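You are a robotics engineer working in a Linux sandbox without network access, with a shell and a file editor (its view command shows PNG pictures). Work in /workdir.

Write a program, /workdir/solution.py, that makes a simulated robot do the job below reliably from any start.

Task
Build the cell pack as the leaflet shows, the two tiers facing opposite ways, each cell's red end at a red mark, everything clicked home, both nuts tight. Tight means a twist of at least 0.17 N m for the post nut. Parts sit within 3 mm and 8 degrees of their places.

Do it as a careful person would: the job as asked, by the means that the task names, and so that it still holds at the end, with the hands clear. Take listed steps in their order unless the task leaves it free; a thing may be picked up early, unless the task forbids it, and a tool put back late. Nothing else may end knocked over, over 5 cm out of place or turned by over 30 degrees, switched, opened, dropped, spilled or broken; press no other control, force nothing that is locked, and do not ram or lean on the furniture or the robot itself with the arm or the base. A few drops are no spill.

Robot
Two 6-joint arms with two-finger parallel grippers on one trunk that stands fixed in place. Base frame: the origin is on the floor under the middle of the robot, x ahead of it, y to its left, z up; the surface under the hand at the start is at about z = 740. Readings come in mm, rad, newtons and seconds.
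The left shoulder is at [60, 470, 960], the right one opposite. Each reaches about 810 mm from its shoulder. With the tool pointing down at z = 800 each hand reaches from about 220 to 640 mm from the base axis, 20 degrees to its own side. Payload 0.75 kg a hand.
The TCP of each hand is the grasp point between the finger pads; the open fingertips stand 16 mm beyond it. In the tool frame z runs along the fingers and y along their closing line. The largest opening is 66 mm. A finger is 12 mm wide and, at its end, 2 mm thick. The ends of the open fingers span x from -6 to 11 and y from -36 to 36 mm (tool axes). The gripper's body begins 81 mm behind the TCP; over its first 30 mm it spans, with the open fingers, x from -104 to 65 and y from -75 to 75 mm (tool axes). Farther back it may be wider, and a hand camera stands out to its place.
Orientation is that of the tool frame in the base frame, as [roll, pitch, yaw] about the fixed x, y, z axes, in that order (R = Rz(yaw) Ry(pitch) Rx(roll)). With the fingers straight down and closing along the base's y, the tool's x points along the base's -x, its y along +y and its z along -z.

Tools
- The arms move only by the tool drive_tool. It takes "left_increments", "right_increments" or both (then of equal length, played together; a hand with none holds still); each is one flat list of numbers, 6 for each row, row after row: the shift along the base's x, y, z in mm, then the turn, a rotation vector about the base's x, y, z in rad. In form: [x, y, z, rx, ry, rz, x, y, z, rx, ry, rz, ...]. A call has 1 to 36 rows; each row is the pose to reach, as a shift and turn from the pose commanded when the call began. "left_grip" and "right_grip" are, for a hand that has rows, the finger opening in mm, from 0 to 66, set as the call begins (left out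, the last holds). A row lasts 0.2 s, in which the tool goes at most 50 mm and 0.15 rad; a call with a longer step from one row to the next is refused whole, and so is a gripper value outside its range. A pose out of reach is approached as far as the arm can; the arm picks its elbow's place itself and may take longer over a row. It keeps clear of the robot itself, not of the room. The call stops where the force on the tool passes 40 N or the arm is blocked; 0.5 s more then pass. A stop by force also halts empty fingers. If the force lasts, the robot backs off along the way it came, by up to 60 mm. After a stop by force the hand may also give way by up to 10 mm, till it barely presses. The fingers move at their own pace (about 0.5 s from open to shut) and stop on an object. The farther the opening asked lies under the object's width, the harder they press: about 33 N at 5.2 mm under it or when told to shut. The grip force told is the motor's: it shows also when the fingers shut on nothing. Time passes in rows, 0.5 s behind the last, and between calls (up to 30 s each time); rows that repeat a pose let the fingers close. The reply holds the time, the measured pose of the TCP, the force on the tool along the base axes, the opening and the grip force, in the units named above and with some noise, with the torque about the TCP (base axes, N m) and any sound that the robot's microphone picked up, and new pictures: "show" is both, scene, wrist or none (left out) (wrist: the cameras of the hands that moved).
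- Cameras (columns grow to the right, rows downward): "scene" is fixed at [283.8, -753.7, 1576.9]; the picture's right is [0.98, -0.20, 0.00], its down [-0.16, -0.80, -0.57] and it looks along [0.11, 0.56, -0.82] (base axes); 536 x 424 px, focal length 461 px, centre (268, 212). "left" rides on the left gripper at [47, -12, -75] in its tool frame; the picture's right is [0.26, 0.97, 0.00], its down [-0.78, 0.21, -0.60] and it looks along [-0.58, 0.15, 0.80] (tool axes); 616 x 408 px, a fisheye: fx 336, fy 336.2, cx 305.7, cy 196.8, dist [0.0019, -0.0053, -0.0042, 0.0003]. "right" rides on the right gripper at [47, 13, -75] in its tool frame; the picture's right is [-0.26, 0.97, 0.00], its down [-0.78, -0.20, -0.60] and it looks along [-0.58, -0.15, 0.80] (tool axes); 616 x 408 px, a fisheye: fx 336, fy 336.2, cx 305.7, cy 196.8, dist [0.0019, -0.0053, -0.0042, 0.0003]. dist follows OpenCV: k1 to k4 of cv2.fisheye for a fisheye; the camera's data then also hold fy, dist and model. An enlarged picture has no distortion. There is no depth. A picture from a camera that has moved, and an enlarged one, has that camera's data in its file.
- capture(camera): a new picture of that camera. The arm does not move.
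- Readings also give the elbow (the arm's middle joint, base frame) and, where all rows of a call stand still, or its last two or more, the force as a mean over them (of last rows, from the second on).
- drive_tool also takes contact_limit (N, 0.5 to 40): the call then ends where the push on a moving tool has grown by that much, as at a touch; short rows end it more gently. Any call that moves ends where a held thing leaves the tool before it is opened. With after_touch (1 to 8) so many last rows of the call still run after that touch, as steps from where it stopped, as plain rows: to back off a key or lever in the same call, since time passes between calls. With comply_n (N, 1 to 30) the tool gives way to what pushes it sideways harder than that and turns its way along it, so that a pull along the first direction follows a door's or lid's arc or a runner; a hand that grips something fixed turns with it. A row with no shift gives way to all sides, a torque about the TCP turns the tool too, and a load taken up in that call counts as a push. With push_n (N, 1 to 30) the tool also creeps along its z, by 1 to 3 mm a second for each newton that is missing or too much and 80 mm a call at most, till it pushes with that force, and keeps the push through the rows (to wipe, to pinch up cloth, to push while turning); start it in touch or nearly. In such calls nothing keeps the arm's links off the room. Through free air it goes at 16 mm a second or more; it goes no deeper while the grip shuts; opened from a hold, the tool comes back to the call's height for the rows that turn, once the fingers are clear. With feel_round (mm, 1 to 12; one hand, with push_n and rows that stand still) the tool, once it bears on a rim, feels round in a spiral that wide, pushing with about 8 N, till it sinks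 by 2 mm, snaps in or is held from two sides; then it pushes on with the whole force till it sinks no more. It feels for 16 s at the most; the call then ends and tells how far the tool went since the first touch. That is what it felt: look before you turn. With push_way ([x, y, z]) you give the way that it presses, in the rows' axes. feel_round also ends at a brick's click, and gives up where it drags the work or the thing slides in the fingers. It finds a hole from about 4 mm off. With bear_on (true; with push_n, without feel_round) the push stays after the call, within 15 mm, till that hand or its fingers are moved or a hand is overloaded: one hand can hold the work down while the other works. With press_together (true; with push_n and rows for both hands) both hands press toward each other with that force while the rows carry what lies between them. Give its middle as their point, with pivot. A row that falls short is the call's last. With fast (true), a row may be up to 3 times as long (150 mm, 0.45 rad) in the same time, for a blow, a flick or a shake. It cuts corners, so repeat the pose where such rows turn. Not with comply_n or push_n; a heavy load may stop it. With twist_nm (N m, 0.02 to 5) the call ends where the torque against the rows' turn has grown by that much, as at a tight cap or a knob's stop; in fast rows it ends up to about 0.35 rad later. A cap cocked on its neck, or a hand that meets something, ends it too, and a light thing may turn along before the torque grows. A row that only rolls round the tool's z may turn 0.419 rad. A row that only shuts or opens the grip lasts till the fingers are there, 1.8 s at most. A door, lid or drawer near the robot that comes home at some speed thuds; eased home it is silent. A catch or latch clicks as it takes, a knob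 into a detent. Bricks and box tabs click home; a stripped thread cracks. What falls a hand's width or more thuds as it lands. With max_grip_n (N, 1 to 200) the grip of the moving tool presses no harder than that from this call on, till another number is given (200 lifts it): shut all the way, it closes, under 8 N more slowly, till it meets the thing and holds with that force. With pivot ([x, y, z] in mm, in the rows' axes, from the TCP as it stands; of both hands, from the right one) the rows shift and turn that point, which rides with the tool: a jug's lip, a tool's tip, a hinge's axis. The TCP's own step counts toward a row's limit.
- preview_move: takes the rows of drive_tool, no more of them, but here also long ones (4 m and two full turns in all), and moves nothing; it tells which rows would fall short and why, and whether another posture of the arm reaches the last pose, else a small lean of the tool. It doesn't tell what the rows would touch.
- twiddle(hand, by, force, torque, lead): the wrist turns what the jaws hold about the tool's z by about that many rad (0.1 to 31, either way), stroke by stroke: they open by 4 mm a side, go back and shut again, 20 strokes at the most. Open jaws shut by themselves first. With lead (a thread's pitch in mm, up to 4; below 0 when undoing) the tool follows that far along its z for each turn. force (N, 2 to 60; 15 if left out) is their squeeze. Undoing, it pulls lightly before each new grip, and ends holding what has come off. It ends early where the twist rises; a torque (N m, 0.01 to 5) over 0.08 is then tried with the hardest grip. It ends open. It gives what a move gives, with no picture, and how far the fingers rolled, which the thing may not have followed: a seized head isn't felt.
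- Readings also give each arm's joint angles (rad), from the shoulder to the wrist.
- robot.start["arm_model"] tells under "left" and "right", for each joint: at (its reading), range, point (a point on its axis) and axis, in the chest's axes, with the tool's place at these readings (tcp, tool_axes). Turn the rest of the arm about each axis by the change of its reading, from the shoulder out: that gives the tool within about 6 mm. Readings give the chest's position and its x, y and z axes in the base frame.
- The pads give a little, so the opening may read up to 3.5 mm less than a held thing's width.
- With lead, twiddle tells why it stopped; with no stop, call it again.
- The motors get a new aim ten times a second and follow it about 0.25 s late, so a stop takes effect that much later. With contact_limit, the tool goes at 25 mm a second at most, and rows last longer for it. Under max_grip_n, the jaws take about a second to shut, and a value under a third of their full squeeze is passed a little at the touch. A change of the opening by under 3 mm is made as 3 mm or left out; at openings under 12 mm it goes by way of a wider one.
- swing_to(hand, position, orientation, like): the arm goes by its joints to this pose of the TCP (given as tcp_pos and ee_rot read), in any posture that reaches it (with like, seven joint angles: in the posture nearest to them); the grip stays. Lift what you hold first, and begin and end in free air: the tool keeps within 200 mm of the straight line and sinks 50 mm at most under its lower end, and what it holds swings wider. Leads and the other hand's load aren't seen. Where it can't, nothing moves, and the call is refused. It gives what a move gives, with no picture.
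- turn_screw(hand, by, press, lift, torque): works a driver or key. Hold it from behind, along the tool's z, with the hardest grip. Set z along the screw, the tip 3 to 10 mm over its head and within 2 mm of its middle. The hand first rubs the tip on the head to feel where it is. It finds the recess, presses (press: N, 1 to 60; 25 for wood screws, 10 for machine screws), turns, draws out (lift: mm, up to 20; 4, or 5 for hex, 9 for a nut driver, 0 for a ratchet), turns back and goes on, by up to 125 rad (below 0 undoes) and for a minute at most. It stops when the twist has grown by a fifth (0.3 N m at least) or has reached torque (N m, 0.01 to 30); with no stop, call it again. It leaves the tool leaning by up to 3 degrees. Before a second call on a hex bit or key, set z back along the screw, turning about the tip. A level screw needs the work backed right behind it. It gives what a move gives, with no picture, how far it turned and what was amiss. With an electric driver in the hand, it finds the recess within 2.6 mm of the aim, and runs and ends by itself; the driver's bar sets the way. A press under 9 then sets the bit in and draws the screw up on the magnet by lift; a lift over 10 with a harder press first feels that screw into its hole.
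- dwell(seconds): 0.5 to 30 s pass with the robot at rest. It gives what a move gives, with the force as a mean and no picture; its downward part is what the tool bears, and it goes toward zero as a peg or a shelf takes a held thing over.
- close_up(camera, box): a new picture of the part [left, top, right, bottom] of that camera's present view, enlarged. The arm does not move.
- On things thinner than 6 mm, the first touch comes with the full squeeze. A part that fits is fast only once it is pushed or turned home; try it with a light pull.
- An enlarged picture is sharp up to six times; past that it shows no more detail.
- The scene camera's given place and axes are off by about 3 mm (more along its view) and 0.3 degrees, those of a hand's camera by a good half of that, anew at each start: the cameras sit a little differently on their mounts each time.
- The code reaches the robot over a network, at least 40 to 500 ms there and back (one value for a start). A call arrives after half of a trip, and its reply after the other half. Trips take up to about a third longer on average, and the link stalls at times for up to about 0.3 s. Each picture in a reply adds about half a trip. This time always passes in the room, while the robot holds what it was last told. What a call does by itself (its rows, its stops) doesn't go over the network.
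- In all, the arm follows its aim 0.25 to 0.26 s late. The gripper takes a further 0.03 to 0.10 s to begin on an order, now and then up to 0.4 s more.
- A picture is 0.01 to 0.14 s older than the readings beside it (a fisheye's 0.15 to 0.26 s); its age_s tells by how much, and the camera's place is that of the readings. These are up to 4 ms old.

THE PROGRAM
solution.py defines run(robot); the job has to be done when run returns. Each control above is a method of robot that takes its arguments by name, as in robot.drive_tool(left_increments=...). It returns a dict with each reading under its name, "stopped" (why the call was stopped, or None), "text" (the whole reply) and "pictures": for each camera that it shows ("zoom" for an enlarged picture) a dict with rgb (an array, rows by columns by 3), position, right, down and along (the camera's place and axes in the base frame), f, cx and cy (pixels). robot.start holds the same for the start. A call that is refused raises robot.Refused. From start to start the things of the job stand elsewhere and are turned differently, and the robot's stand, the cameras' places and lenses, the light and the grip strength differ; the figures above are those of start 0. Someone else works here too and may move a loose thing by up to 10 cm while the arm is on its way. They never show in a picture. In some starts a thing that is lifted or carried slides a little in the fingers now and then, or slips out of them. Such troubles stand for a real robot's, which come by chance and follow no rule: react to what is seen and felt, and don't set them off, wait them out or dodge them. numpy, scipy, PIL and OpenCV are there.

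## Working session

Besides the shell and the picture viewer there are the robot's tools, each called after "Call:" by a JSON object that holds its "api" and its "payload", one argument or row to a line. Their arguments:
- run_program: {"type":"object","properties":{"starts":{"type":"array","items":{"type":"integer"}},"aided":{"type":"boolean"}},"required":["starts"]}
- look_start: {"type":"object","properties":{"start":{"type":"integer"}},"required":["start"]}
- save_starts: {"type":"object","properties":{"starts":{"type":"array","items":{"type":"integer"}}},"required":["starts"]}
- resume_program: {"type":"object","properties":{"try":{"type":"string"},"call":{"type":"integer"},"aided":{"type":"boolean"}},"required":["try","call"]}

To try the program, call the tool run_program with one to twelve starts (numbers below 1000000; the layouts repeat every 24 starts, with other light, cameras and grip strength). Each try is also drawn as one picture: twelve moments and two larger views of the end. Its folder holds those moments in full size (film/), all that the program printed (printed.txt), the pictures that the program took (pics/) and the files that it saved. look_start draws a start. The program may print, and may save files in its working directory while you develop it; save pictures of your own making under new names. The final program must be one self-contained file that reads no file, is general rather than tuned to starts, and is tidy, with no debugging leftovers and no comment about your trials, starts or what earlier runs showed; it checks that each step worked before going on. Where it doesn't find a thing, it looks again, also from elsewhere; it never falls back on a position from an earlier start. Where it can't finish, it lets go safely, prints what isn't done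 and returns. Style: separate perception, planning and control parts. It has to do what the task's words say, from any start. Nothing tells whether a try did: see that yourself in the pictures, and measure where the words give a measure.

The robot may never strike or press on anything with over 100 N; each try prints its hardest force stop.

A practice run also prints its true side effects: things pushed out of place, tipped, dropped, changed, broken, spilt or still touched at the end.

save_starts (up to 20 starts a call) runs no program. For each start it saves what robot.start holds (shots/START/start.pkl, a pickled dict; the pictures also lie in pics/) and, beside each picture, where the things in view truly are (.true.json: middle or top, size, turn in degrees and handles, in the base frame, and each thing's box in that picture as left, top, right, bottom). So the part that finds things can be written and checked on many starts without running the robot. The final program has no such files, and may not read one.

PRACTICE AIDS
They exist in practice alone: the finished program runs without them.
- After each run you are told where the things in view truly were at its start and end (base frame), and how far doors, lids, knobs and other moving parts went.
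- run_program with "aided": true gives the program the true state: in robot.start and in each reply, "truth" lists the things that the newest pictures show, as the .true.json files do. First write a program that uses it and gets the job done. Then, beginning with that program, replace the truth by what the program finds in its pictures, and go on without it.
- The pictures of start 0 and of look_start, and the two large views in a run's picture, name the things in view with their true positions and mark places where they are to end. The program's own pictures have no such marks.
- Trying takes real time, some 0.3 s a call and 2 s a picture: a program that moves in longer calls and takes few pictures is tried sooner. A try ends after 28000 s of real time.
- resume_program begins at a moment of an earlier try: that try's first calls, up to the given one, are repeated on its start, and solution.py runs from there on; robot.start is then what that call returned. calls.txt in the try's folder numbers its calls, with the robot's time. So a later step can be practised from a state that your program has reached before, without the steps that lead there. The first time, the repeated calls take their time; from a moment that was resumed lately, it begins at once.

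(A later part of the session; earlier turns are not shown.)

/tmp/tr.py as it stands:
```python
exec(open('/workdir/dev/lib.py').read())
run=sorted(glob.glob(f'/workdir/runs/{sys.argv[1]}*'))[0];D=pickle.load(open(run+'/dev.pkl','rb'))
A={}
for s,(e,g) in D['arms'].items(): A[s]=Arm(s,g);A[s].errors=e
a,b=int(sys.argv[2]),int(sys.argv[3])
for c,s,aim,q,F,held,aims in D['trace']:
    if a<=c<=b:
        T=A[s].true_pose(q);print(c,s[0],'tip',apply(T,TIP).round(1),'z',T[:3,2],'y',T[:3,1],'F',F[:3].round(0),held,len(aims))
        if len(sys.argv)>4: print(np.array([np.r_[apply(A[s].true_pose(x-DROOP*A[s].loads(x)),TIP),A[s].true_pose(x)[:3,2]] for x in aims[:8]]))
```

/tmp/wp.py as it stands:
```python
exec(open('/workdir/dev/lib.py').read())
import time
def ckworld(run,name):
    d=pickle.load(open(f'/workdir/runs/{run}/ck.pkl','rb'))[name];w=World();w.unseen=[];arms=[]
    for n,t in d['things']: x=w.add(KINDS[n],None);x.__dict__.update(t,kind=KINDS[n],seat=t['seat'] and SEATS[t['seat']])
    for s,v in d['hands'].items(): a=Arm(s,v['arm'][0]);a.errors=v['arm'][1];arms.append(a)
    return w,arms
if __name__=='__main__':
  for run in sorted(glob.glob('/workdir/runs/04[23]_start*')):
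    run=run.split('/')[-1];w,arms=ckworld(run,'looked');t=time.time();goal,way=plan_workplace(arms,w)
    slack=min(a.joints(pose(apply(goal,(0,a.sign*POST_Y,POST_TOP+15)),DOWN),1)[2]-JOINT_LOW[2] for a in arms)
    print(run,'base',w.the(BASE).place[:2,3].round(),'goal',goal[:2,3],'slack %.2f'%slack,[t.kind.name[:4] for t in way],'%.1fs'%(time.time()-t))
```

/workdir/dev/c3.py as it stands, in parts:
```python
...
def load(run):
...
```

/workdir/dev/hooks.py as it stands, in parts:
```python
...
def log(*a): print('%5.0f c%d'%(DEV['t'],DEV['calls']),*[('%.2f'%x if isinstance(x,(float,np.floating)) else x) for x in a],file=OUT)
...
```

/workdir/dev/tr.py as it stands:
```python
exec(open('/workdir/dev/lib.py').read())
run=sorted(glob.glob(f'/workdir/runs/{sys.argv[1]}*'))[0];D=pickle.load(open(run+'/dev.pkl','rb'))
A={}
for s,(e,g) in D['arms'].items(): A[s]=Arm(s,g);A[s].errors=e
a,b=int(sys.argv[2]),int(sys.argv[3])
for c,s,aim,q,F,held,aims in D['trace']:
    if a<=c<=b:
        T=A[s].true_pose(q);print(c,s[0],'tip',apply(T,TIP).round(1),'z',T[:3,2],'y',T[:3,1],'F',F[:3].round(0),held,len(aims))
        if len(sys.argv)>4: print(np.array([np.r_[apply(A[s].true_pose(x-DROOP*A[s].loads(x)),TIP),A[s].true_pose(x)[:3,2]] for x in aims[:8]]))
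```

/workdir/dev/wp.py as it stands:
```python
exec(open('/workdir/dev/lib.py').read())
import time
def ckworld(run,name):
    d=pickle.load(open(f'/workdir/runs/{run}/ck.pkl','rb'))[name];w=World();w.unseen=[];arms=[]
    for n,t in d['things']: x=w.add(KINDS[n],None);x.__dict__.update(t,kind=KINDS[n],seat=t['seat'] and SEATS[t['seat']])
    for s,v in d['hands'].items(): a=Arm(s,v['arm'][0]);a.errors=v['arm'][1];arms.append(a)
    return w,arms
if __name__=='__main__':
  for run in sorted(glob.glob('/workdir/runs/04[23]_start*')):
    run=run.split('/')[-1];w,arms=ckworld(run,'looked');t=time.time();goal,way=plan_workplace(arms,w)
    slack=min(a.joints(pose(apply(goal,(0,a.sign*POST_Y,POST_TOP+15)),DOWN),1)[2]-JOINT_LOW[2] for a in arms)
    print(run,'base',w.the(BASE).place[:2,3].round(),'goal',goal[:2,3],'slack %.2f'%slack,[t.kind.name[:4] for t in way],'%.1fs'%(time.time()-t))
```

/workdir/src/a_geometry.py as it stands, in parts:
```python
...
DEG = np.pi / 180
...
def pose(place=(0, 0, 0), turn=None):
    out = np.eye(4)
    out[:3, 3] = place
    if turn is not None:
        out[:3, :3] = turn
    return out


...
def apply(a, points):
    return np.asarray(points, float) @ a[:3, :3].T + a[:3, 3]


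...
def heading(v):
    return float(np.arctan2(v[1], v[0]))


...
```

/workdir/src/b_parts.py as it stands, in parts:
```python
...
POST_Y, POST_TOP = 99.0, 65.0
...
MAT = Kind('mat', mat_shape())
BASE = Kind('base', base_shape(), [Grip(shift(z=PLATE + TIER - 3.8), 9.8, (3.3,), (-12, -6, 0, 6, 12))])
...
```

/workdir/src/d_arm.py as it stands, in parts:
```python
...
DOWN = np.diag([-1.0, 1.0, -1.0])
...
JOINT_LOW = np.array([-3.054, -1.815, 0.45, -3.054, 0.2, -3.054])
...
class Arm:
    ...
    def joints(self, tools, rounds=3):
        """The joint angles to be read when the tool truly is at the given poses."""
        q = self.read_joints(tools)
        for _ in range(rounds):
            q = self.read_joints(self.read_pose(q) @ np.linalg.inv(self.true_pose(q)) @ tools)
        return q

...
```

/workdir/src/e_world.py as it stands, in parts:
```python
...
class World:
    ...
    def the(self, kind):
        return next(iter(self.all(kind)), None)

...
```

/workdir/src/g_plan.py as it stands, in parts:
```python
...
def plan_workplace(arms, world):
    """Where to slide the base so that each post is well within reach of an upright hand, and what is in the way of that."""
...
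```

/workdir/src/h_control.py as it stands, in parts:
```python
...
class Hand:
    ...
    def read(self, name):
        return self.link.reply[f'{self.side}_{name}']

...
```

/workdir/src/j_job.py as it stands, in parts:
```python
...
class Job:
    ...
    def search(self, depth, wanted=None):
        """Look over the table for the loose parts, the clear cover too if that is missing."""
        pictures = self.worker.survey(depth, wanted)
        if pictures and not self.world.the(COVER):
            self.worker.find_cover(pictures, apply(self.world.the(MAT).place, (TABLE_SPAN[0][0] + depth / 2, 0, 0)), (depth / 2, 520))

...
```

```bash
cd /workdir; cat > dev/nuts.py <<'EOF'
import glob,re,sys
for run in sorted(sum([glob.glob(f'/workdir/runs/{p}*_start*') for p in sys.argv[1:]],[])):
    L=open(run+'/log.txt').read().split('\n');cur=[]
    for i,l in enumerate(L):
        if re.search(r'enter (left|right) nut',l):
            j=i
            while j>0 and 'align' not in L[j]: j-=1
            seg=L[j:i+1];al=re.search(r'-> ([\d.]+) in (\d+), above ([-\d.]+)',seg[0])
            ex=''.join('P' if ' press' in s else 'F' if '!feel' in s else '' for s in seg)
            rel=next((s for s in L[i+1:i+4] if 'released' in s),'');rel=re.search(r'in pack (\[.*?\])',rel);
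            nxt=next((s for s in L[i+1:i+30] if 'seated nut' in s),'');
            print(run.split('/')[-1],l.split()[3][0],*(al.groups() if al else ''),ex or '-',re.search(r'\[.*\]',l).group(),' '.join(rel.group(1)[1:].split()[:3]) if rel else '','|',' '.join(nxt.replace('[',' ').split()[4:9]))
EOF
python3 dev/nuts.py 04[2-5]
```

```text
042_start1 l 0.61 8 5.4 - [4.16] 0.69 99.23 61.45 | 0.73 162 0.43 0.32 4.6
042_start1 r 0.22 2 9.1 - [6.04] 0.3 -98.73 63.45 | 0.77 166 0.44 0.29 5.65
042_start10 l 0.27 3 7.6 - [6.06] 0.48 99. 63.38 | 0.80 177 0.17 0.29 4.77
042_start10 r 0.89 8 2.4 P [6.17] -0.95 -99.61 63.62 | 0.72 171 -0.69 -0.04 5.36
042_start14 l 0.30 7 9.7 - [6.32] 0.29 100.21 63.62 | 0.71 164 0.18 0.41 4.62
042_start14 r 0.30 7 10.7 - [5.39] -0.28 -98.12 62.95 | 0.75 181 -0.15 0.21 6.
042_start15 l 0.23 5 12.9 - [5.43] 0.16 98.54 63.16 | 0.75 177 -0.09 0.15 5.09
042_start15 r 0.13 3 0.9 - [5.51] 0.1 -98.67 63.05 | 0.71 177 -0.07 -0.27 5.19
042_start8 l 0.32 4 8.1 - [5.35] 0.55 99.8 62.75 | 0.73 178 0.32 0.23 4.94
042_start8 r 0.21 4 9.1 - [5.68] -0.08 -98.69 63.24 | 0.69 170 0.19 0.1 5.48
043_start11 l 0.12 3 10.3 - [6.42] 1.05 99.38 63.96 | 0.74 179 0.09 0.3 4.73
043_start11 r 0.94 8 6.1 - [5.69] -0.24 -98.48 63.03 | 0.77 186 0.18 0.23 5.68
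043_start12 l 0.17 1 7.2 - [6.35] 1.25 98.81 63.86 | 0.64 167 -0.39 0.14 4.13
043_start12 r 0.32 6 12.1 - [5.56] -0.53 -98.93 63.12 | 0.78 171 -0.47 -0.07 6.02
043_start17 l 0.27 4 12.2 PF [6.2] 2.03 98.6 63.42 | 0.72 164 0.36 0.34 4.8
043_start17 r 0.32 7 7.4 - [5.37] 0.48 -97.95 62.56 | 0.71 168 0.18 0.17 5.32
043_start18 l 0.16 6 7.8 - [6.05] -0.23 98.65 63.55 | 0.72 159 -0.21 -0.27 5.11
043_start18 r 0.34 4 5.9 - [6.26] -0.55 -99.63 63.54 | 0.67 169 -0.52 -0.19 4.26
043_start20 l 0.32 3 7.6 - [5.82] -0.14 100.48 63.37 | 0.63 149 0.59 0.33 4.56
043_start20 r 0.19 6 11.0 - [6.05] -0.03 -99.08 63.53 | 0.66 147 0.4 0.16 5.98
043_start21 l 0.48 8 5.0 - [5.17] -0.62 99.95 62.61 | 0.69 169 0.33 0.37 4.02
043_start21 r 0.42 8 11.5 - [5.38] 0.53 -98.37 62.95 | 0.70 172 -0.11 0.06 5.24
043_start22 l 0.25 6 7.8 - [5.53] -0.06 97.92 63.06 | 0.50 114 -0.56 -0.14 4.
043_start22 r 0.59 8 14.7 - [5.16] -0.18 -99.04 62.68 | 0.73 166 -0.59 -0.25 5.05
043_start23 l 0.32 1 13.9 PF [6.47] 0.06 97.59 63.76 | 0.72 179 0.27 0.27 4.99
043_start23 r 0.42 8 2.4 - [5.56] 0.22 -98.53 62.89 | 0.66 158 0.46 -0.25 5.47
045_start25 l 0.30 3 7.7 - [5.57] 0.05 99.46 62.67 | 0.68 164 0.11 0.26 4.84
045_start25 r 0.71 8 5.0 - [5.85] -0.54 -99.12 63.24 | 0.74 178 0.15 -0.22 5.63
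045_start26 l 0.10 3 8.6 - [6.56] -0.12 98.74 64.31 | 0.61 142 -0.39 0.23 5.14
045_start26 r 0.20 7 7.5 - [5.23] -0.51 -99.63 62.69 | 0.65 150 -0.54 -0.06 5.1
045_start27 l 0.21 7 12.8 PF [4.82] 3.4 97.97 62.18 | 0.75 171 0.44 0.53 4.24
045_start27 r 0.27 5 12.9 P [5.59] 2.45 -97.84 63.06 | 0.01 6 0.01 0. 0.01
045_start27 r 0.84 8 3.3 - [5.71] -0.1 -98.85 63.12 | 0.73 175 0.34 0.23 6.09
045_start28 l 0.15 3 12.0 PF [1.27] 4.07 94.91 59.07 | 0.02 6 0.01 0.02 9.04
045_start28 l 0.30 2 7.7 - [6.55] 0.8 98.89 64.06 | 0.73 169 -0.19 0.23 4.45
045_start28 r 0.88 8 9.6 - [5.93] 0.26 -99.81 63.47 | 0.76 183 0.13 0.21 5.48
045_start29 l 0.13 5 2.6 - [4.48] -0.08 99.16 61.89 | 0.68 159 -0.1 0.2 4.61
045_start29 r 0.06 5 8.1 PF [5.36] 1.04 -99.14 62.85 | 0.67 160 -0.72 0.33 4.88
045_start30 l 0.19 5 6.7 - [5.5] 0.32 99.71 62.94 | 0.76 177 0.46 0.3 4.78
045_start30 r 0.17 3 4.4 - [5.68] 0.46 -98.17 63.02 | 0.74 182 0.01 0.21 5.42
045_start31 l 0.20 2 5.1 - [5.23] 0.5 99.58 62.91 | 0.77 188 0.3 0.3 5.08
045_start31 r 0.04 1 9.2 PF [5.74] 0.31 -102.51 62.77 | 0.69 168 -0.69 -0.08 4.05
045_start33 l 0.19 6 9.6 - [6.53] 0.75 100.05 64.01 | 0.77 188 0.28 0.44 4.9
045_start33 r 1.20 8 8.2 - [5.43] -0.42 -98.67 62.87 | 0.77 170 0.23 0.22 5.19
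045_start37 l 0.23 2 11.8 - [6.] -0.5 98.3 63.55 | 0.68 148 -0.57 -0.23 4.68
045_start37 r 0.34 8 8.4 - [5.64] 0.71 -99.58 63.14 | 0.71 169 -0.47 -0.37 4.19
045_start40 l 0.19 5 8.1 - [5.34] 0.63 99.08 62.7 | 0.77 192 0.47 0.45 4.33
045_start40 r 43.87 8 -9.9 - [-6.43] -38.05 -131.28 47.77 | 0.01 4 -0.01 -0.01 8.71
045_start40 r 0.18 2 10.0 - [6.29] 1.32 -99.98 63.51 | 0.69 162 0.45 -0.29 4.45
```

```bash
cd /workdir; cat > /tmp/s.py <<'EOF'
import glob,re,numpy as np
for run in sorted(glob.glob('/workdir/runs/04[35]_start*')):
    L=open(run+'/log.txt').read().split('\n');out=[]
    for i,l in enumerate(L):
        if '  sink' in l and 'align' in L[i-1]:
            ab=float(L[i-1].split('above')[1]);m=re.search(r'sink ([\d.]+) \[(.*?)\]',l);d=float(m.group(1));z=float(m.group(2).split()[2])
            if d-ab<3: out.append((d,d+z))
    out=np.array(out);print(run[-11:],len(out),'short by',np.percentile(out[:,1],[0,25,50,75,100]).round(1) if len(out) else '', 'depth',np.median(out[:,0]) if len(out) else '')
EOF
python3 /tmp/s.py; grep -n -B12 -A6 "align 27\|43.87" runs/045_start40/log.txt | cut -c1-170 | tail -32
```

```text
043_start11 14 short by [-2.6 -1.2 -0.3  0.3  2.7] depth 7.975
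043_start12 12 short by [-2.2 -0.5 -0.   0.5  1.7] depth 8.995000000000001
043_start17 16 short by [-2.6 -1.   0.6  2.2  3.2] depth 9.195
043_start18 17 short by [-2.2 -1.3 -0.5  1.5  4.3] depth 7.63
043_start20 14 short by [-2.1 -0.8  0.6  1.7  2.6] depth 8.08
043_start21 13 short by [-2.1 -0.8 -0.1  0.7  2.4] depth 8.44
043_start22 15 short by [-2.9 -1.5 -0.6  0.9  2.8] depth 9.01
043_start23 13 short by [-2.4 -1.4 -0.8  1.1  2.6] depth 8.59
045_start25 16 short by [-2.  -0.7  0.2  2.1  3.3] depth 7.725
045_start26 13 short by [-2.7 -1.1  0.2  0.8  2.1] depth 8.39
045_start27 13 short by [-1.9 -0.9  0.2  0.8  2.2] depth 9.3
045_start28 14 short by [-1.3 -0.6  0.5  1.2  3.2] depth 7.890000000000001
045_start29 12 short by [-2.8 -1.2  0.1  0.6  1.4] depth 8.05
045_start30 13 short by [-3.  -0.9 -0.2  0.5  1.8] depth 9.0
403- 1661 c1013   released nut(352 -110 754 y-0 e27) in pack [-166.25 -114.51   -8.94   -0.56    0.36    0.19] gap 34.60
404- 1663 c1015 FAILED the right nut cannot be brought to its place
405- 1677 c1023   pack True [-0.28  0.91  0.83 -0.08 -0.33  0.22] [518.18   4.12 750.16]
406- 1677 c1023 approach r nut(352 -110 754 y-0 e27) cost 1.63 tilts 1 0 w 22.50 34.50 to right nut
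407- 1689 c1029   measure nut 0.76 201 [-0.05  0.43 -0.15  0.96 -0.46  1.58]
408- 1689 c1029   seen [ 0.01  0.04  0.01  0.71 -0.69  1.58] ok
409- 1694 c1031   grasp miss [-0.41 -0.68 -0.14 -0.3   0.06 -0.17] gap 22.00 32.80
410- 1706 c1037   unsteady 2
411- 1706 c1038   held 0.79 151 [ 0.39 -0.05  2.75  0.15  2.7   0.1 ]
412- 1707 c1039   pack True [0.58 0.15 0.46 0.05 0.1  0.2 ] [518.76   4.28 750.62]
413- 1713 c1046   held 0.26 54 [-2.4   0.91 -1.04  1.25 -7.26 -0.04]
414- 1715 c1047   pack True [-0.01  0.24  0.16  0.06  0.04 -0.19] [518.75   4.51 750.77]
415: 1724 c1055   align 27.93 -> 43.87 in 8, above -9.9
416- 1725 c1056   sink -2.95 [-1.66 -0.81 -3.88] F [8.6, 6.2, -3.1]
417- 1725 c1056   enter right nut 0.00 [-6.43] 
418- 1727 c1058   let go nut 21.70
419- 1729 c1059   released nut(483 -125 811 y-45 e26) in pack [ -38.05 -131.28   47.77  -12.34    5.43  -44.64] gap 33.10
420- 1741 c1063   pack True [-0.1   0.15 -0.43 -0.05 -0.04  0.2 ] [518.65   4.66 750.35]
421- 1748 c1068   pack True [ 0.01 -1.2   0.56 -0.08  0.09 -0.05] [518.66   3.46 750.91]Traceback (most recent call last):
  File "/tmp/s.py", line 6, in <module>
    ab=float(L[i-1].split('above')[1]);m=re.search(r'sink ([\d.]+) \[(.*?)\]',l);d=float(m.group(1));z=float(m.group(2).split()[2])
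                                                                                         ^^^^^^^
AttributeError: 'NoneType' object has no attribute 'group'
```

```bash
cd /workdir; cat > /tmp/w.py <<'EOF'
exec(open('/workdir/dev/wp.py').read().split("if __name__")[0])
for run in sorted(glob.glob('/workdir/runs/04[2-5]_start*')):
    run=run.split('/')[-1]
    try: w,arms=ckworld(run,'looked');w2,arms2=ckworld(run,'near')
    except Exception as e: continue
    goal,way=plan_workplace(arms,w)
    sl=lambda g,A:[round(float(a.joints(pose(apply(g,(0,a.sign*POST_Y,POST_TOP+15)),DOWN),1)[2]-JOINT_LOW[2]),2) for a in A]
    print(run,'base',w.the(BASE).place[:2,3].round(),'goal',goal[:2,3],sl(goal,arms),[t.kind.name[:4] for t in way],'got',w2.the(BASE).place[:2,3].round(),sl(w2.the(BASE).place,arms2),'mat',w.the(MAT).place[:2,3].round(),'%.0f'%(heading(w.the(MAT).place[:,0])/DEG))
EOF
python3 /tmp/w.py; python3 dev/tr.py 045_start40 1034 1057 | cut -c1-120; sed -n 125,140p src/d_arm.py
```

```text
042_start1 base [532.  56.] goal [472.5  30. ] [0.71, 0.29] ['cove'] got [472.  23.] [0.68, 0.36] mat [532.  56.] 2
042_start10 base [565.  48.] goal [462.5  24. ] [0.71, 0.46] ['gree', 'plug', 'yell', 'nut'] got [461.  18.] [0.69, 0.51] mat [565.  48.] 0
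042_start14 base [537.  29.] goal [490.   6.] [0.43, 0.39] ['plug', 'nut', 'cove'] got [496.  10.] [0.42, 0.29] mat [537.  29.] -1
042_start15 base [572. -15.] goal [467.5   0. ] [0.59, 0.57] ['gree', 'yell', 'nut', 'cove'] got [466.   5.] [0.63, 0.55] mat [572. -15.] 1
042_start6 base [573.  45.] goal [467.5  18. ] [0.66, 0.47] ['gree', 'cove'] got [472.  14.] [0.61, 0.48] mat [573.  45.] -1
042_start8 base [534. -48.] goal [495.   0.] [0.37, 0.37] ['uppe', 'yell'] got [496.   1.] [0.36, 0.37] mat [534. -48.] -1
043_start11 base [571. -79.] goal [465. -36.] [0.36, 0.78] ['cell', 'cell', 'cell', 'nut', 'cove'] got [468. -36.] [0.34, 0.76] mat [571. -79.] -0
043_start12 base [ 583. -103.] goal [517.5   0. ] [0.15, 0.18] ['uppe', 'cell', 'plug'] got [522.   2.] [0.07, 0.13] mat [ 583. -103.] 0
043_start17 base [528. -68.] goal [490.   6.] [0.47, 0.37] ['uppe', 'cove'] got [467.   7.] [0.62, 0.52] mat [528. -68.] 1
043_start18 base [519.  22.] goal [472.5   0. ] [0.51, 0.54] ['plug', 'cell', 'cove'] got [466.  -6.] [0.52, 0.61] mat [519.  22.] -1
043_start20 base [528. -57.] goal [467.5   0. ] [0.58, 0.55] ['uppe', 'gree', 'cove'] got [463.   3.] [0.62, 0.56] mat [528. -57.] 1
043_start21 base [527.  43.] goal [462.5  24. ] [0.72, 0.45] ['nut', 'cove'] got [459.  19.] [0.71, 0.51] mat [527.  43.] 0
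043_start22 base [524. -84.] goal [487.5   0. ] [0.41, 0.45] ['uppe', 'cell', 'plug', 'cove'] got [486.   1.] [0.43, 0.44] mat [524. -84.] -2
043_start23 base [580. -37.] goal [475.   0.] [0.54, 0.52] ['cell', 'nut', 'cove'] got [474.   8.] [0.6, 0.47] mat [580. -37.] 1
045_start25 base [532.  59.] goal [462.5  36. ] [0.78, 0.34] ['gree', 'cove'] got [460.  36.] [0.8, 0.35] mat [532.  59.] 2
045_start26 base [ 528. -105.] goal [472.5   0. ] [0.53, 0.53] ['uppe', 'cell', 'cove', 'yell'] got [466.   8.] [0.61, 0.52] mat [ 528. -105.] 1
045_start27 base [531.  39.] goal [470.  12.] [0.62, 0.48] ['yell', 'cove'] got [472.  15.] [0.63, 0.44] mat [531.  39.] 0
045_start28 base [529. -59.] goal [430. -54.] [0.46, 1.01] ['yell', 'cove'] got [430. -54.] [0.46, 1.01] mat [529. -59.] -1
045_start29 base [533. -54.] goal [450. -30.] [0.52, 0.8] ['cell', 'plug', 'cove'] got [441. -24.] [0.61, 0.81] mat [533. -54.] 1
045_start30 base [574.  48.] goal [467.5  18. ] [0.65, 0.48] ['gree', 'cove'] got [470.  17.] [0.64, 0.46] mat [574.  48.] -1
045_start31 base [ 560. -101.] goal [500.   0.] [0.33, 0.34] ['uppe', 'cell', 'nut', 'cove'] got [497.   6.] [0.41, 0.3] mat [ 560. -101.] -0
045_start33 base [534. -42.] goal [500.   0.] [0.36, 0.33] ['uppe', 'gree', 'plug', 'cove'] got [500.  -0.] [0.37, 0.32] mat [534. -42.] 1
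045_start37 base [ 576. -115.] goal [512.5   0. ] [0.26, 0.23] ['uppe', 'cell', 'cell', 'plug', 'cove'] got [510.   5.] [0.32, 0.21] mat [ 576. -115.] -0
045_start40 base [ 585. -157.] goal [520.   0.] [0.12, 0.1] ['uppe', 'cell', 'cell', 'cell'] got [520.   3.] [0.14, 0.07] mat [ 585. -157.] -0
1034 r tip [520.8 -94.3 837.6] z [ 0.01 -0.   -1.  ] y [ 0.5  -0.87  0.01] F [-21. -17.  -1.] nut 34
1036 r tip [520.8 -94.8 835.8] z [ 0.01 -0.   -1.  ] y [ 0.5  -0.87  0.01] F [17. 14.  2.] nut 1
1037 r tip [520.7 -94.8 835.7] z [ 0.01 -0.   -1.  ] y [ 0.5  -0.87  0.01] F [16. 12.  0.] nut 1
1039 r tip [520.7 -94.9 835.7] z [ 0.01 -0.   -1.  ] y [ 0.5  -0.87  0.01] F [15. 11. -0.] nut 1
1040 r tip [ 496.9 -112.8  809.7] z [-0.14 -0.1  -0.99] y [ 0.5  -0.86  0.02] F [-13. -10.  23.] nut 3
1041 r tip [ 496.8 -113.   809.6] z [-0.14 -0.1  -0.98] y [ 0.5  -0.86  0.02] F [-8. -7. 24.] nut 1
1042 r tip [ 496.8 -113.   809.6] z [-0.14 -0.1  -0.98] y [ 0.5  -0.86  0.02] F [-9. -7. 24.] nut 1
1043 r tip [ 496.8 -113.   809.6] z [-0.14 -0.1  -0.98] y [ 0.5  -0.86  0.02] F [-7. -6. 24.] nut 1
1044 r tip [ 496.8 -113.   809.6] z [-0.14 -0.1  -0.98] y [ 0.5  -0.86  0.02] F [-8. -7. 25.] nut 1
1045 r tip [ 496.8 -113.1  809.6] z [-0.14 -0.1  -0.98] y [ 0.5  -0.86  0.02] F [-8. -7. 24.] nut 1
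1047 r tip [ 496.7 -113.1  809.5] z [-0.14 -0.1  -0.98] y [ 0.5  -0.86  0.02] F [-6. -5. 25.] nut 1
1048 r tip [ 498.2 -111.1  813.9] z [-0.14 -0.1  -0.99] y [ 0.51 -0.86  0.02] F [13. 11. -2.] nut 2
1049 r tip [ 495.5 -114.6  814.6] z [-0.15 -0.11 -0.98] y [ 0.51 -0.86  0.02] F [-3. -2. -2.] nut 2
1050 r tip [ 489.6 -119.2  815.8] z [-0.18 -0.13 -0.98] y [ 0.51 -0.86  0.02] F [4. 4. 1.] nut 2
1051 r tip [ 485.7 -122.   813.9] z [-0.19 -0.14 -0.97] y [ 0.51 -0.86  0.03] F [14. 10. -0.] nut 2
1052 r tip [ 484.2 -123.2  810.8] z [-0.2  -0.15 -0.97] y [ 0.51 -0.86  0.03] F [20. 14. -3.] nut 2
1053 r tip [ 483.6 -122.4  811.1] z [-0.2  -0.14 -0.97] y [ 0.51 -0.86  0.02] F [11.  9. -3.] nut 2
1054 r tip [ 484.1 -122.5  811.4] z [-0.2  -0.14 -0.97] y [ 0.51 -0.86  0.02] F [ 8.  8. -3.] nut 2
1055 r tip [ 484.8 -122.3  811.4] z [-0.2  -0.14 -0.97] y [ 0.51 -0.86  0.02] F [20. 16. -2.] nut 2
1056 r tip [ 483.2 -123.1  807.5] z [-0.2  -0.14 -0.97] y [ 0.51 -0.86  0.02] F [ 9.  6. -3.] nut 2
1057 r tip [ 482.4 -123.8  805.5] z [-0.2  -0.15 -0.97] y [ 0.51 -0.86  0.02] F [6. 4. 3.] nut 1
        """The joint angles to be read when the tool truly is at the given poses."""
        q = self.read_joints(tools)
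        for _ in range(rounds):
            q = self.read_joints(self.read_pose(q) @ np.linalg.inv(self.true_pose(q)) @ tools)
        return q

    def slack(self, q):
        """The least distance of a joint from the end of its useful range."""
        return np.minimum(q - JOINT_LOW, JOINT_HIGH - q).min(-1)

    def rates(self, q, points):
        """How points that ride with the tool move with each joint: points by joints by 3, in mm for each rad."""
        tool, origins, axes = self.chain(q)
        return np.cross(axes, apply(tool, points)[:, None] - origins)
```

```bash
cd /workdir; for s in 29 37; do echo "== $s"; grep -E "gree|FAILED" runs/045_start$s/log.txt | grep -v "checkpoint\|mat(" | cut -c1-150 | head -16; done; echo == 31;  grep -E "plug|FAILED" runs/045_start31/log.txt | grep -v "checkpoint\|mat(" | cut -c1-150 | head -20; grep -h "open side" runs/04[2-5]*/log.txt | wc -l; for r in runs/04[2-5]_start*; do echo -n "${r:5}: "; grep -h "open side" $r/log.txt | awk '{printf "%s ",$5}'; echo; done
```

```text
== 29
 1873 c1017 approach r gree(349 -39 764 y28 e44) cost 7.10 tilts 26 67 w 8.90 20.90 to green fuse
 1887 c1023   measure green fuse 0.37 87 [ -9.37  17.43   0.24 124.08 115.01 -27.08]
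 1887 c1023 !! clarify gree(349 -39 764 y28 e44)
 1902 c1029   measure green fuse 0.86 227 [  2.02   0.48  -2.08 -11.01  38.34  -1.27]
 1902 c1029 !! clarify gree(352 -38 762 y18 e44)
 1910 c1033   measure green fuse 0.99 227 [-0.08  0.04  0.65 -0.28 -0.22  0.02]
 1910 c1033 !! clarify gree(351 -38 763 y18 e44)
 1922 c1038   measure green fuse 0.99 263 [-0.05  0.58 -0.26  0.6   0.03  0.37]
 1922 c1038 !! clarify gree(351 -38 762 y18 e44)
 1932 c1042   measure green fuse 0.86 252 [-0.14 -0.82 -0.27 -0.7   0.33 -0.49]
 1932 c1042 !! clarify gree(351 -39 762 y18 e44)
 1939 c1046   measure green fuse 1.00 230 [ 0.32  0.49  0.72  0.08 -0.39  0.12]
 1939 c1046 FAILED no hand can get at the green fuse
 1955 c1053 !! clarify gree(352 -38 763 y18 e44)
 1961 c1057   measure green fuse 0.98 259 [-0.16 -0.03 -0.41  0.56  0.03  0.35]
 1961 c1057 !! clarify gree(351 -38 762 y18 e44)
== 37
 1454 c887 FAILED the nut slipped out of the fingers
 1824 c1111 !! clarify gree(386 -111 754 y-30 e65)
 1829 c1115   measure green fuse 0.87 142 [-0.42  0.02 -0.74  0.03  0.27  0.05]
 1829 c1115 !! clarify gree(386 -111 753 y-30 e65)
 1840 c1120   measure green fuse 0.81 251 [ 0.14  0.68  0.15  0.04  0.43 -0.25]
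 1840 c1120 !! clarify gree(386 -110 754 y-30 e65)
 1848 c1125   measure green fuse 0.95 222 [-0.46 -0.6   0.09  0.33 -0.09  0.41]
 1848 c1125 !! clarify gree(385 -111 754 y-29 e65)
 1856 c1129   measure green fuse 0.91 160 [ 0.31 -0.02 -0.4  -0.33  0.09 -0.03]
 1856 c1129 !! clarify gree(386 -111 753 y-30 e65)
 1867 c1134   measure green fuse 0.80 248 [ 0.24  0.41  0.18 -0.1  -0.14 -0.36]
 1867 c1134 FAILED no hand can get at the green fuse
 1885 c1143 !! clarify gree(386 -111 753 y-30 e65)
 1898 c1149   measure green fuse 0.97 232 [-0.88 -0.31  0.13  0.34  0.01  0.37]
 1898 c1149 !! clarify gree(385 -111 754 y-29 e65)
 1906 c1153   measure green fuse 0.91 160 [ 0.55 -0.   -0.39 -0.22  0.17  0.08]
== 31
 1970 c1121 approach l plug(337 -42 745 y158 e35) cost 5.18 tilts 30 60 w 16.60 22.60 to plug
 1980 c1126   measure plug 0.93 182 [ 0.26  2.05  1.97  1.31 -0.41  0.58]
 1990 c1133 FAILED the fingers did not get hold of the plug
 1999 c1139 approach l plug(338 -41 747 y159 e43) cost 5.11 tilts 29 61 w 16.60 22.60 to plug
 2007 c1143   measure plug 0.96 181 [-0.02  0.1  -0.01 -0.63 -0.69  0.09]
 2017 c1150 FAILED the fingers did not get hold of the plug
 2027 c1156 approach l plug(340 -45 747 y172 e44) cost 6.11 tilts 44 46 w 16.60 20.10 to plug
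 2034 c1160   measure plug 0.85 155 [ 0.45 -0.32 -0.2  -0.91 -1.1   1.73]
 2034 c1160 !! clarify plug(342 -48 746 y-180 e40)
 2047 c1166   measure plug 0.91 168 [-1.28 -1.63 -0.94  0.14 -2.07 -0.21]
 2047 c1166 approach l plug(341 -49 746 y180 e40) cost 6.60 tilts 45 46 w 16.60 20.10 to plug
 2060 c1172   measure plug 0.80 152 [-0.16  1.74  1.14  0.4   0.29  0.48]
 2060 c1172 approach l plug(342 -48 747 y-180 e34) cost 7.18 tilts 37 53 w 16.60 20.10 to plug
 2072 c1177   measure plug 0.93 184 [-0.63 -0.42 -2.79  1.52 -3.31  0.21]
 2072 c1177 !! clarify plug(341 -50 743 y-180 e42)
 2085 c1183   measure plug 0.71 129 [ 0.17  0.82 -0.67  6.08  6.03 -1.12]
 2085 c1183 FAILED no hand can get at the plug
 2103 c1191 !! clarify plug(341 -49 744 y179 e42)
 2119 c1198   measure plug 0.78 149 [ 0.87  0.25  2.34 -3.21 -3.36  0.41]
 2119 c1198 approach l plug(342 -49 746 y180 e42) cost 7.24 tilts 37 53 w 16.60 20.10 to plug
72
042_start1: 0.12 0.00 
042_start10: 0.00 -0.04 -0.00 -0.00 -0.04 0.00 -0.13 
042_start11: 0.04 -0.01 0.03 -0.03 
042_start12: 0.18 -0.03 
042_start14: 0.11 -0.01 
042_start15: 0.11 0.06 
042_start6: -0.05 -0.14 
042_start8: 0.00 0.13 
043_start11: -0.03 0.04 -0.01 0.01 
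043_start12: 0.18 -0.04 
043_start17: -0.08 -0.12 
043_start18: -0.09 -0.12 
043_start20: -0.08 -0.09 
043_start21: 0.06 0.06 0.02 -0.12 -0.06 
043_start22: -0.09 -0.01 -0.09 
043_start23: 0.15 0.05 
044_start12: 
045_start25: 0.18 0.00 
045_start26: 0.08 -0.10 0.03 
045_start27: 0.09 0.04 
045_start28: -0.06 -0.11 
045_start29: -0.04 0.04 -0.06 0.03 -0.04 0.02 
045_start30: -0.03 -0.15 
045_start31: 0.09 0.08 
045_start33: 0.05 0.03 0.02 
045_start37: -0.02 -0.11 
045_start40: -0.10 0.06 -0.08 
```

```bash
cd /workdir; for s in 29 37 31; do echo "== $s"; grep -o -E "(gree|plug|yell|mat)\([^)]*\)" runs/045_start$s/log.txt | awk '!s[substr($0,1,9)]++' | head -8 | tr '\n' ' '; echo; grep -E "approach . (plug|gree|yell|cove)" runs/045_start$s/log.txt | head -5 | cut -c1-130; done; ls runs/045_start29; python3 - <<'EOF'
import json,glob
for s in (5,13,7):
    f=glob.glob(f'/workdir/shots/{s}/pics/*scene.true.json')
    if f:
        d=json.load(open(f[0]));d=d if isinstance(d,list) else d.get('things',d)
        print(s,[(t['name'],t.get('centre'),t.get('yaw'),t.get('tilt')) for t in d if any(k in t['name'] for k in ('fuse','link','hood')) and 'deck' not in t['name']])
EOF
```

```text
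== 29
mat(489 -55 745 y1 e0) plug(448 68 755 y104 e22) gree(354 -38 755 y-162 e51) yell(303 6 745 y-24 e37) plug(297 74 746 y90 e48) yell(306 4 746 y-25 e38) yell(281 129 745 y180 e84) yell(441 -7 833 y92 e84) 
  354 c167 approach l plug(448 68 755 y104 e22) cost 0.67 tilts 7 8 w 16.60 28.60 to [288.7  72.  744.9]
  384 c185 approach r cove(423 -58 772 y92 e0) cost 0.44 tilts 0 0 w 20.00 32.00 to [294.  -72.  780.2]
 1745 c949 approach r yell(306 4 746 y-25 e38) cost 5.31 tilts 25 60 w 28.80 40.80 to yellow fuse
 1750 c953 approach l yell(303 7 749 y-22 e33) cost 5.09 tilts 22 8 w 28.80 40.80 to [282.   115.1  744.45]
 1768 c960 approach l yell(303 6 750 y-22 e94) cost 5.01 tilts 21 8 w 28.80 40.80 to [282.   115.1  744.45]
== 37
mat(532 -115 745 y-0 e0) plug(502 111 755 y131 e20) gree(386 -111 755 y-30 e24) yell(483 -372 755 y-145 e25) plug(501 111 755 y130 e25) plug(500 184 756 y150 e32) yell(482 -372 754 y-146 e42) yell(509 24 833 y89 e40) 
  310 c163 approach l plug(501 111 755 y130 e25) cost 0.61 tilts 8 8 w 16.60 28.60 to [495.35 175.41 754.9 ]
  335 c181 approach r cove(448 -169 762 y-102 e0) cost 0.27 tilts 2 0 w 40.20 52.20 to [ 396.59 -205.95  760.  ]
 1765 c1071 approach r yell(482 -372 754 y-146 e42) cost 3.14 tilts 45 45 w 28.80 40.80 to yellow fuse
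== 31
mat(516 -101 745 y-0 e0) plug(338 -42 745 y159 e16) gree(385 -178 754 y-144 e33) yell(325 -229 744 y-97 e54) yell(317 76 744 y-180 e90) yell(497 25 834 y90 e90) gree(387 -181 755 y179 e6) gree(436 -163 754 y-0 e50) 
  333 c168 approach r cove(467 -38 762 y-111 e0) cost 3.88 tilts 45 45 w 40.20 52.20 to [ 318.  -188.1  780. ]
 1681 c944 approach r yell(325 -229 744 y-97 e43) cost 3.04 tilts 30 30 w 28.80 40.80 to [318.    67.1  744.45]
 1713 c963 approach l yell(317 76 744 y-180 e90) cost 2.48 tilts 45 45 w 28.80 40.80 to yellow fuse
 1772 c1000 approach r gree(387 -181 755 y179 e6) cost 4.07 tilts 27 60 w 28.80 40.80 to green fuse
 1785 c1006 approach r gree(385 -179 754 y-143 e64) cost 3.39 tilts 7 8 w 28.80 40.80 to [ 438.   -151.1   754.45]
calls.txt
ck.pkl
dev.pkl
film
film.png
log.txt
pics
printed.txt
solution.py
5 []
13 []
7 []
```

```bash
cd /workdir; sed -n '/def open_side/,/^    def [a-z_]*(self.*):$/p' src/f_find.py | head -40; grep -n "clarity" src/c_vision.py
```

```text
    def open_side(self, picture, cover):
        """Light through the cover's open side crosses one wall only. Returns how much bluer it is through its top than through its foot."""
        view, (width, length, height) = inv(picture.camera), COVER_SIZE
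        pixels = corners(np.arange(0, picture.width, 4), np.arange(0, picture.height, 4), [0])[:, :2]
        rays, rgb = picture.rays(pixels), picture.sample(pixels, cv2.blur(picture.rgb, (5, 5))) + 1.0
        behind = cast(picture.screens + [(solids, view @ at) for solids, at in self.world.bodies([cover])], rays)[1]

        def through(solids):
            return np.isfinite(cast([(solids, view @ cover.place)], rays)[0])

        def face(z, inset):
            return through([mark(around(0, width - inset), around(0, length - inset), z, SMOKE)])

        blue = np.full(len(pixels), np.nan)
        for ground in (MAT_BLUE, WOOD):
            over = (behind == ground).all(1)
            if (over & ~through(COVER.shape)).sum() > 100:
                tint = np.log(rgb[:, 2] / rgb[:, 0])
                blue[over] = tint[over] - np.median(tint[over & ~through(COVER.shape)])
        foot, top = (blue[face(z, 6) & ~face(height - z, 0) & np.isfinite(blue)] for z in (0, height))
        squarely = abs(unit(cover.middle - picture.camera[:3, 3]) @ cover.place[:3, 2])
        return ramp(squarely, 0.25, 0.5) * (np.quantile(top, 0.75) - np.quantile(foot, 0.75)) if min(len(foot), len(top)) > 40 else 0.0

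    def bare_grounds(self, picture):
174:    clarity = np.where((middle >= left) & (middle > right) & (middle > 1.5), middle / (middle + 8), 0)
175:    best = (clarity * np.exp(-0.7 * (steps[2:-2] / reach) ** 2)).argmax(1)
176:    left, middle, right, clarity = (v[np.arange(len(best)), best] for v in (left, middle, right, clarity))
178:    return np.where(clarity > 0, offset, 0), clarity, tinted
207:                offset, clarity, tinted = match_edges(picture, pixels, normal, change, limit)
209:                              clarity * np.where(tinted, 1, 0.4), np.where(tinted, 1, 0.4), limit))
```

```bash
cd /workdir; grep -n -A4 "^def rot\|^def shift\|^def unit\|^def thinned\|^def spin\|^def corners" src/a_geometry.py | head -40; grep -n "joints(.*, 1)" src/*.py | cut -c1-150; sed -n 170,174p src/c_vision.py
```

```text
17:def unit(v):
18-    return v / np.maximum(np.linalg.norm(v, axis=-1, keepdims=True), 1e-12)
19-
20-
21-def wrap(angle, period=2 * np.pi):
--
25:def rot(vector):
26-    return cv2.Rodrigues(np.asarray(vector, float).copy())[0]
27-
28-
29:def rotvec(matrix):
30-    return Rotation.from_matrix(matrix).as_rotvec()
31-
32-
33-def pose(place=(0, 0, 0), turn=None):
--
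41:def shift(x=0.0, y=0.0, z=0.0):
42-    return pose((x, y, z))
43-
44-
45:def spin(vector):
46-    return pose(turn=rot(vector))
47-
48-
49-def flat(x, y, z, yaw):
--
117:def corners(xs, ys, zs):
118-    return np.array([(x, y, z) for x in xs for y in ys for z in zs], float)
119-
120-
121-def box(xs, ys, zs, colour, bevel=0.0, traced=True):
--
141:def thinned(points, spacing):
142-    return points[np.unique(np.round(points / spacing).astype(int), axis=0, return_index=True)[1]]
143-
144-
145-def skin(solids, spacing):
src/g_plan.py:28:        reached = np.flatnonzero(arm.slack(arm.joints(tools, 1)) > 0.08)
src/g_plan.py:90:    low, high = arm.joints(tools[some], 1), arm.joints(raised(tools[some], rise), 1)
src/g_plan.py:223:        slack = min(arm.joints(tool, 1)[2] - JOINT_LOW[2] for arm, tool in zip(arms, tools))
    by_light = np.where(signed[:, None], slope[..., 0] * np.sign(change[:, :1]), np.abs(slope[..., 0]))
    by_light = by_light - np.linalg.norm(slope[..., 1:], axis=-1)
    strength = np.where(tinted[:, None], np.einsum('ijk,ik->ij', slope[..., 1:], unit(change[:, 1:])), by_light)
    left, middle, right = strength[:, :-2], strength[:, 1:-1], strength[:, 2:]
    clarity = np.where((middle >= left) & (middle > right) & (middle > 1.5), middle / (middle + 8), 0)
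```

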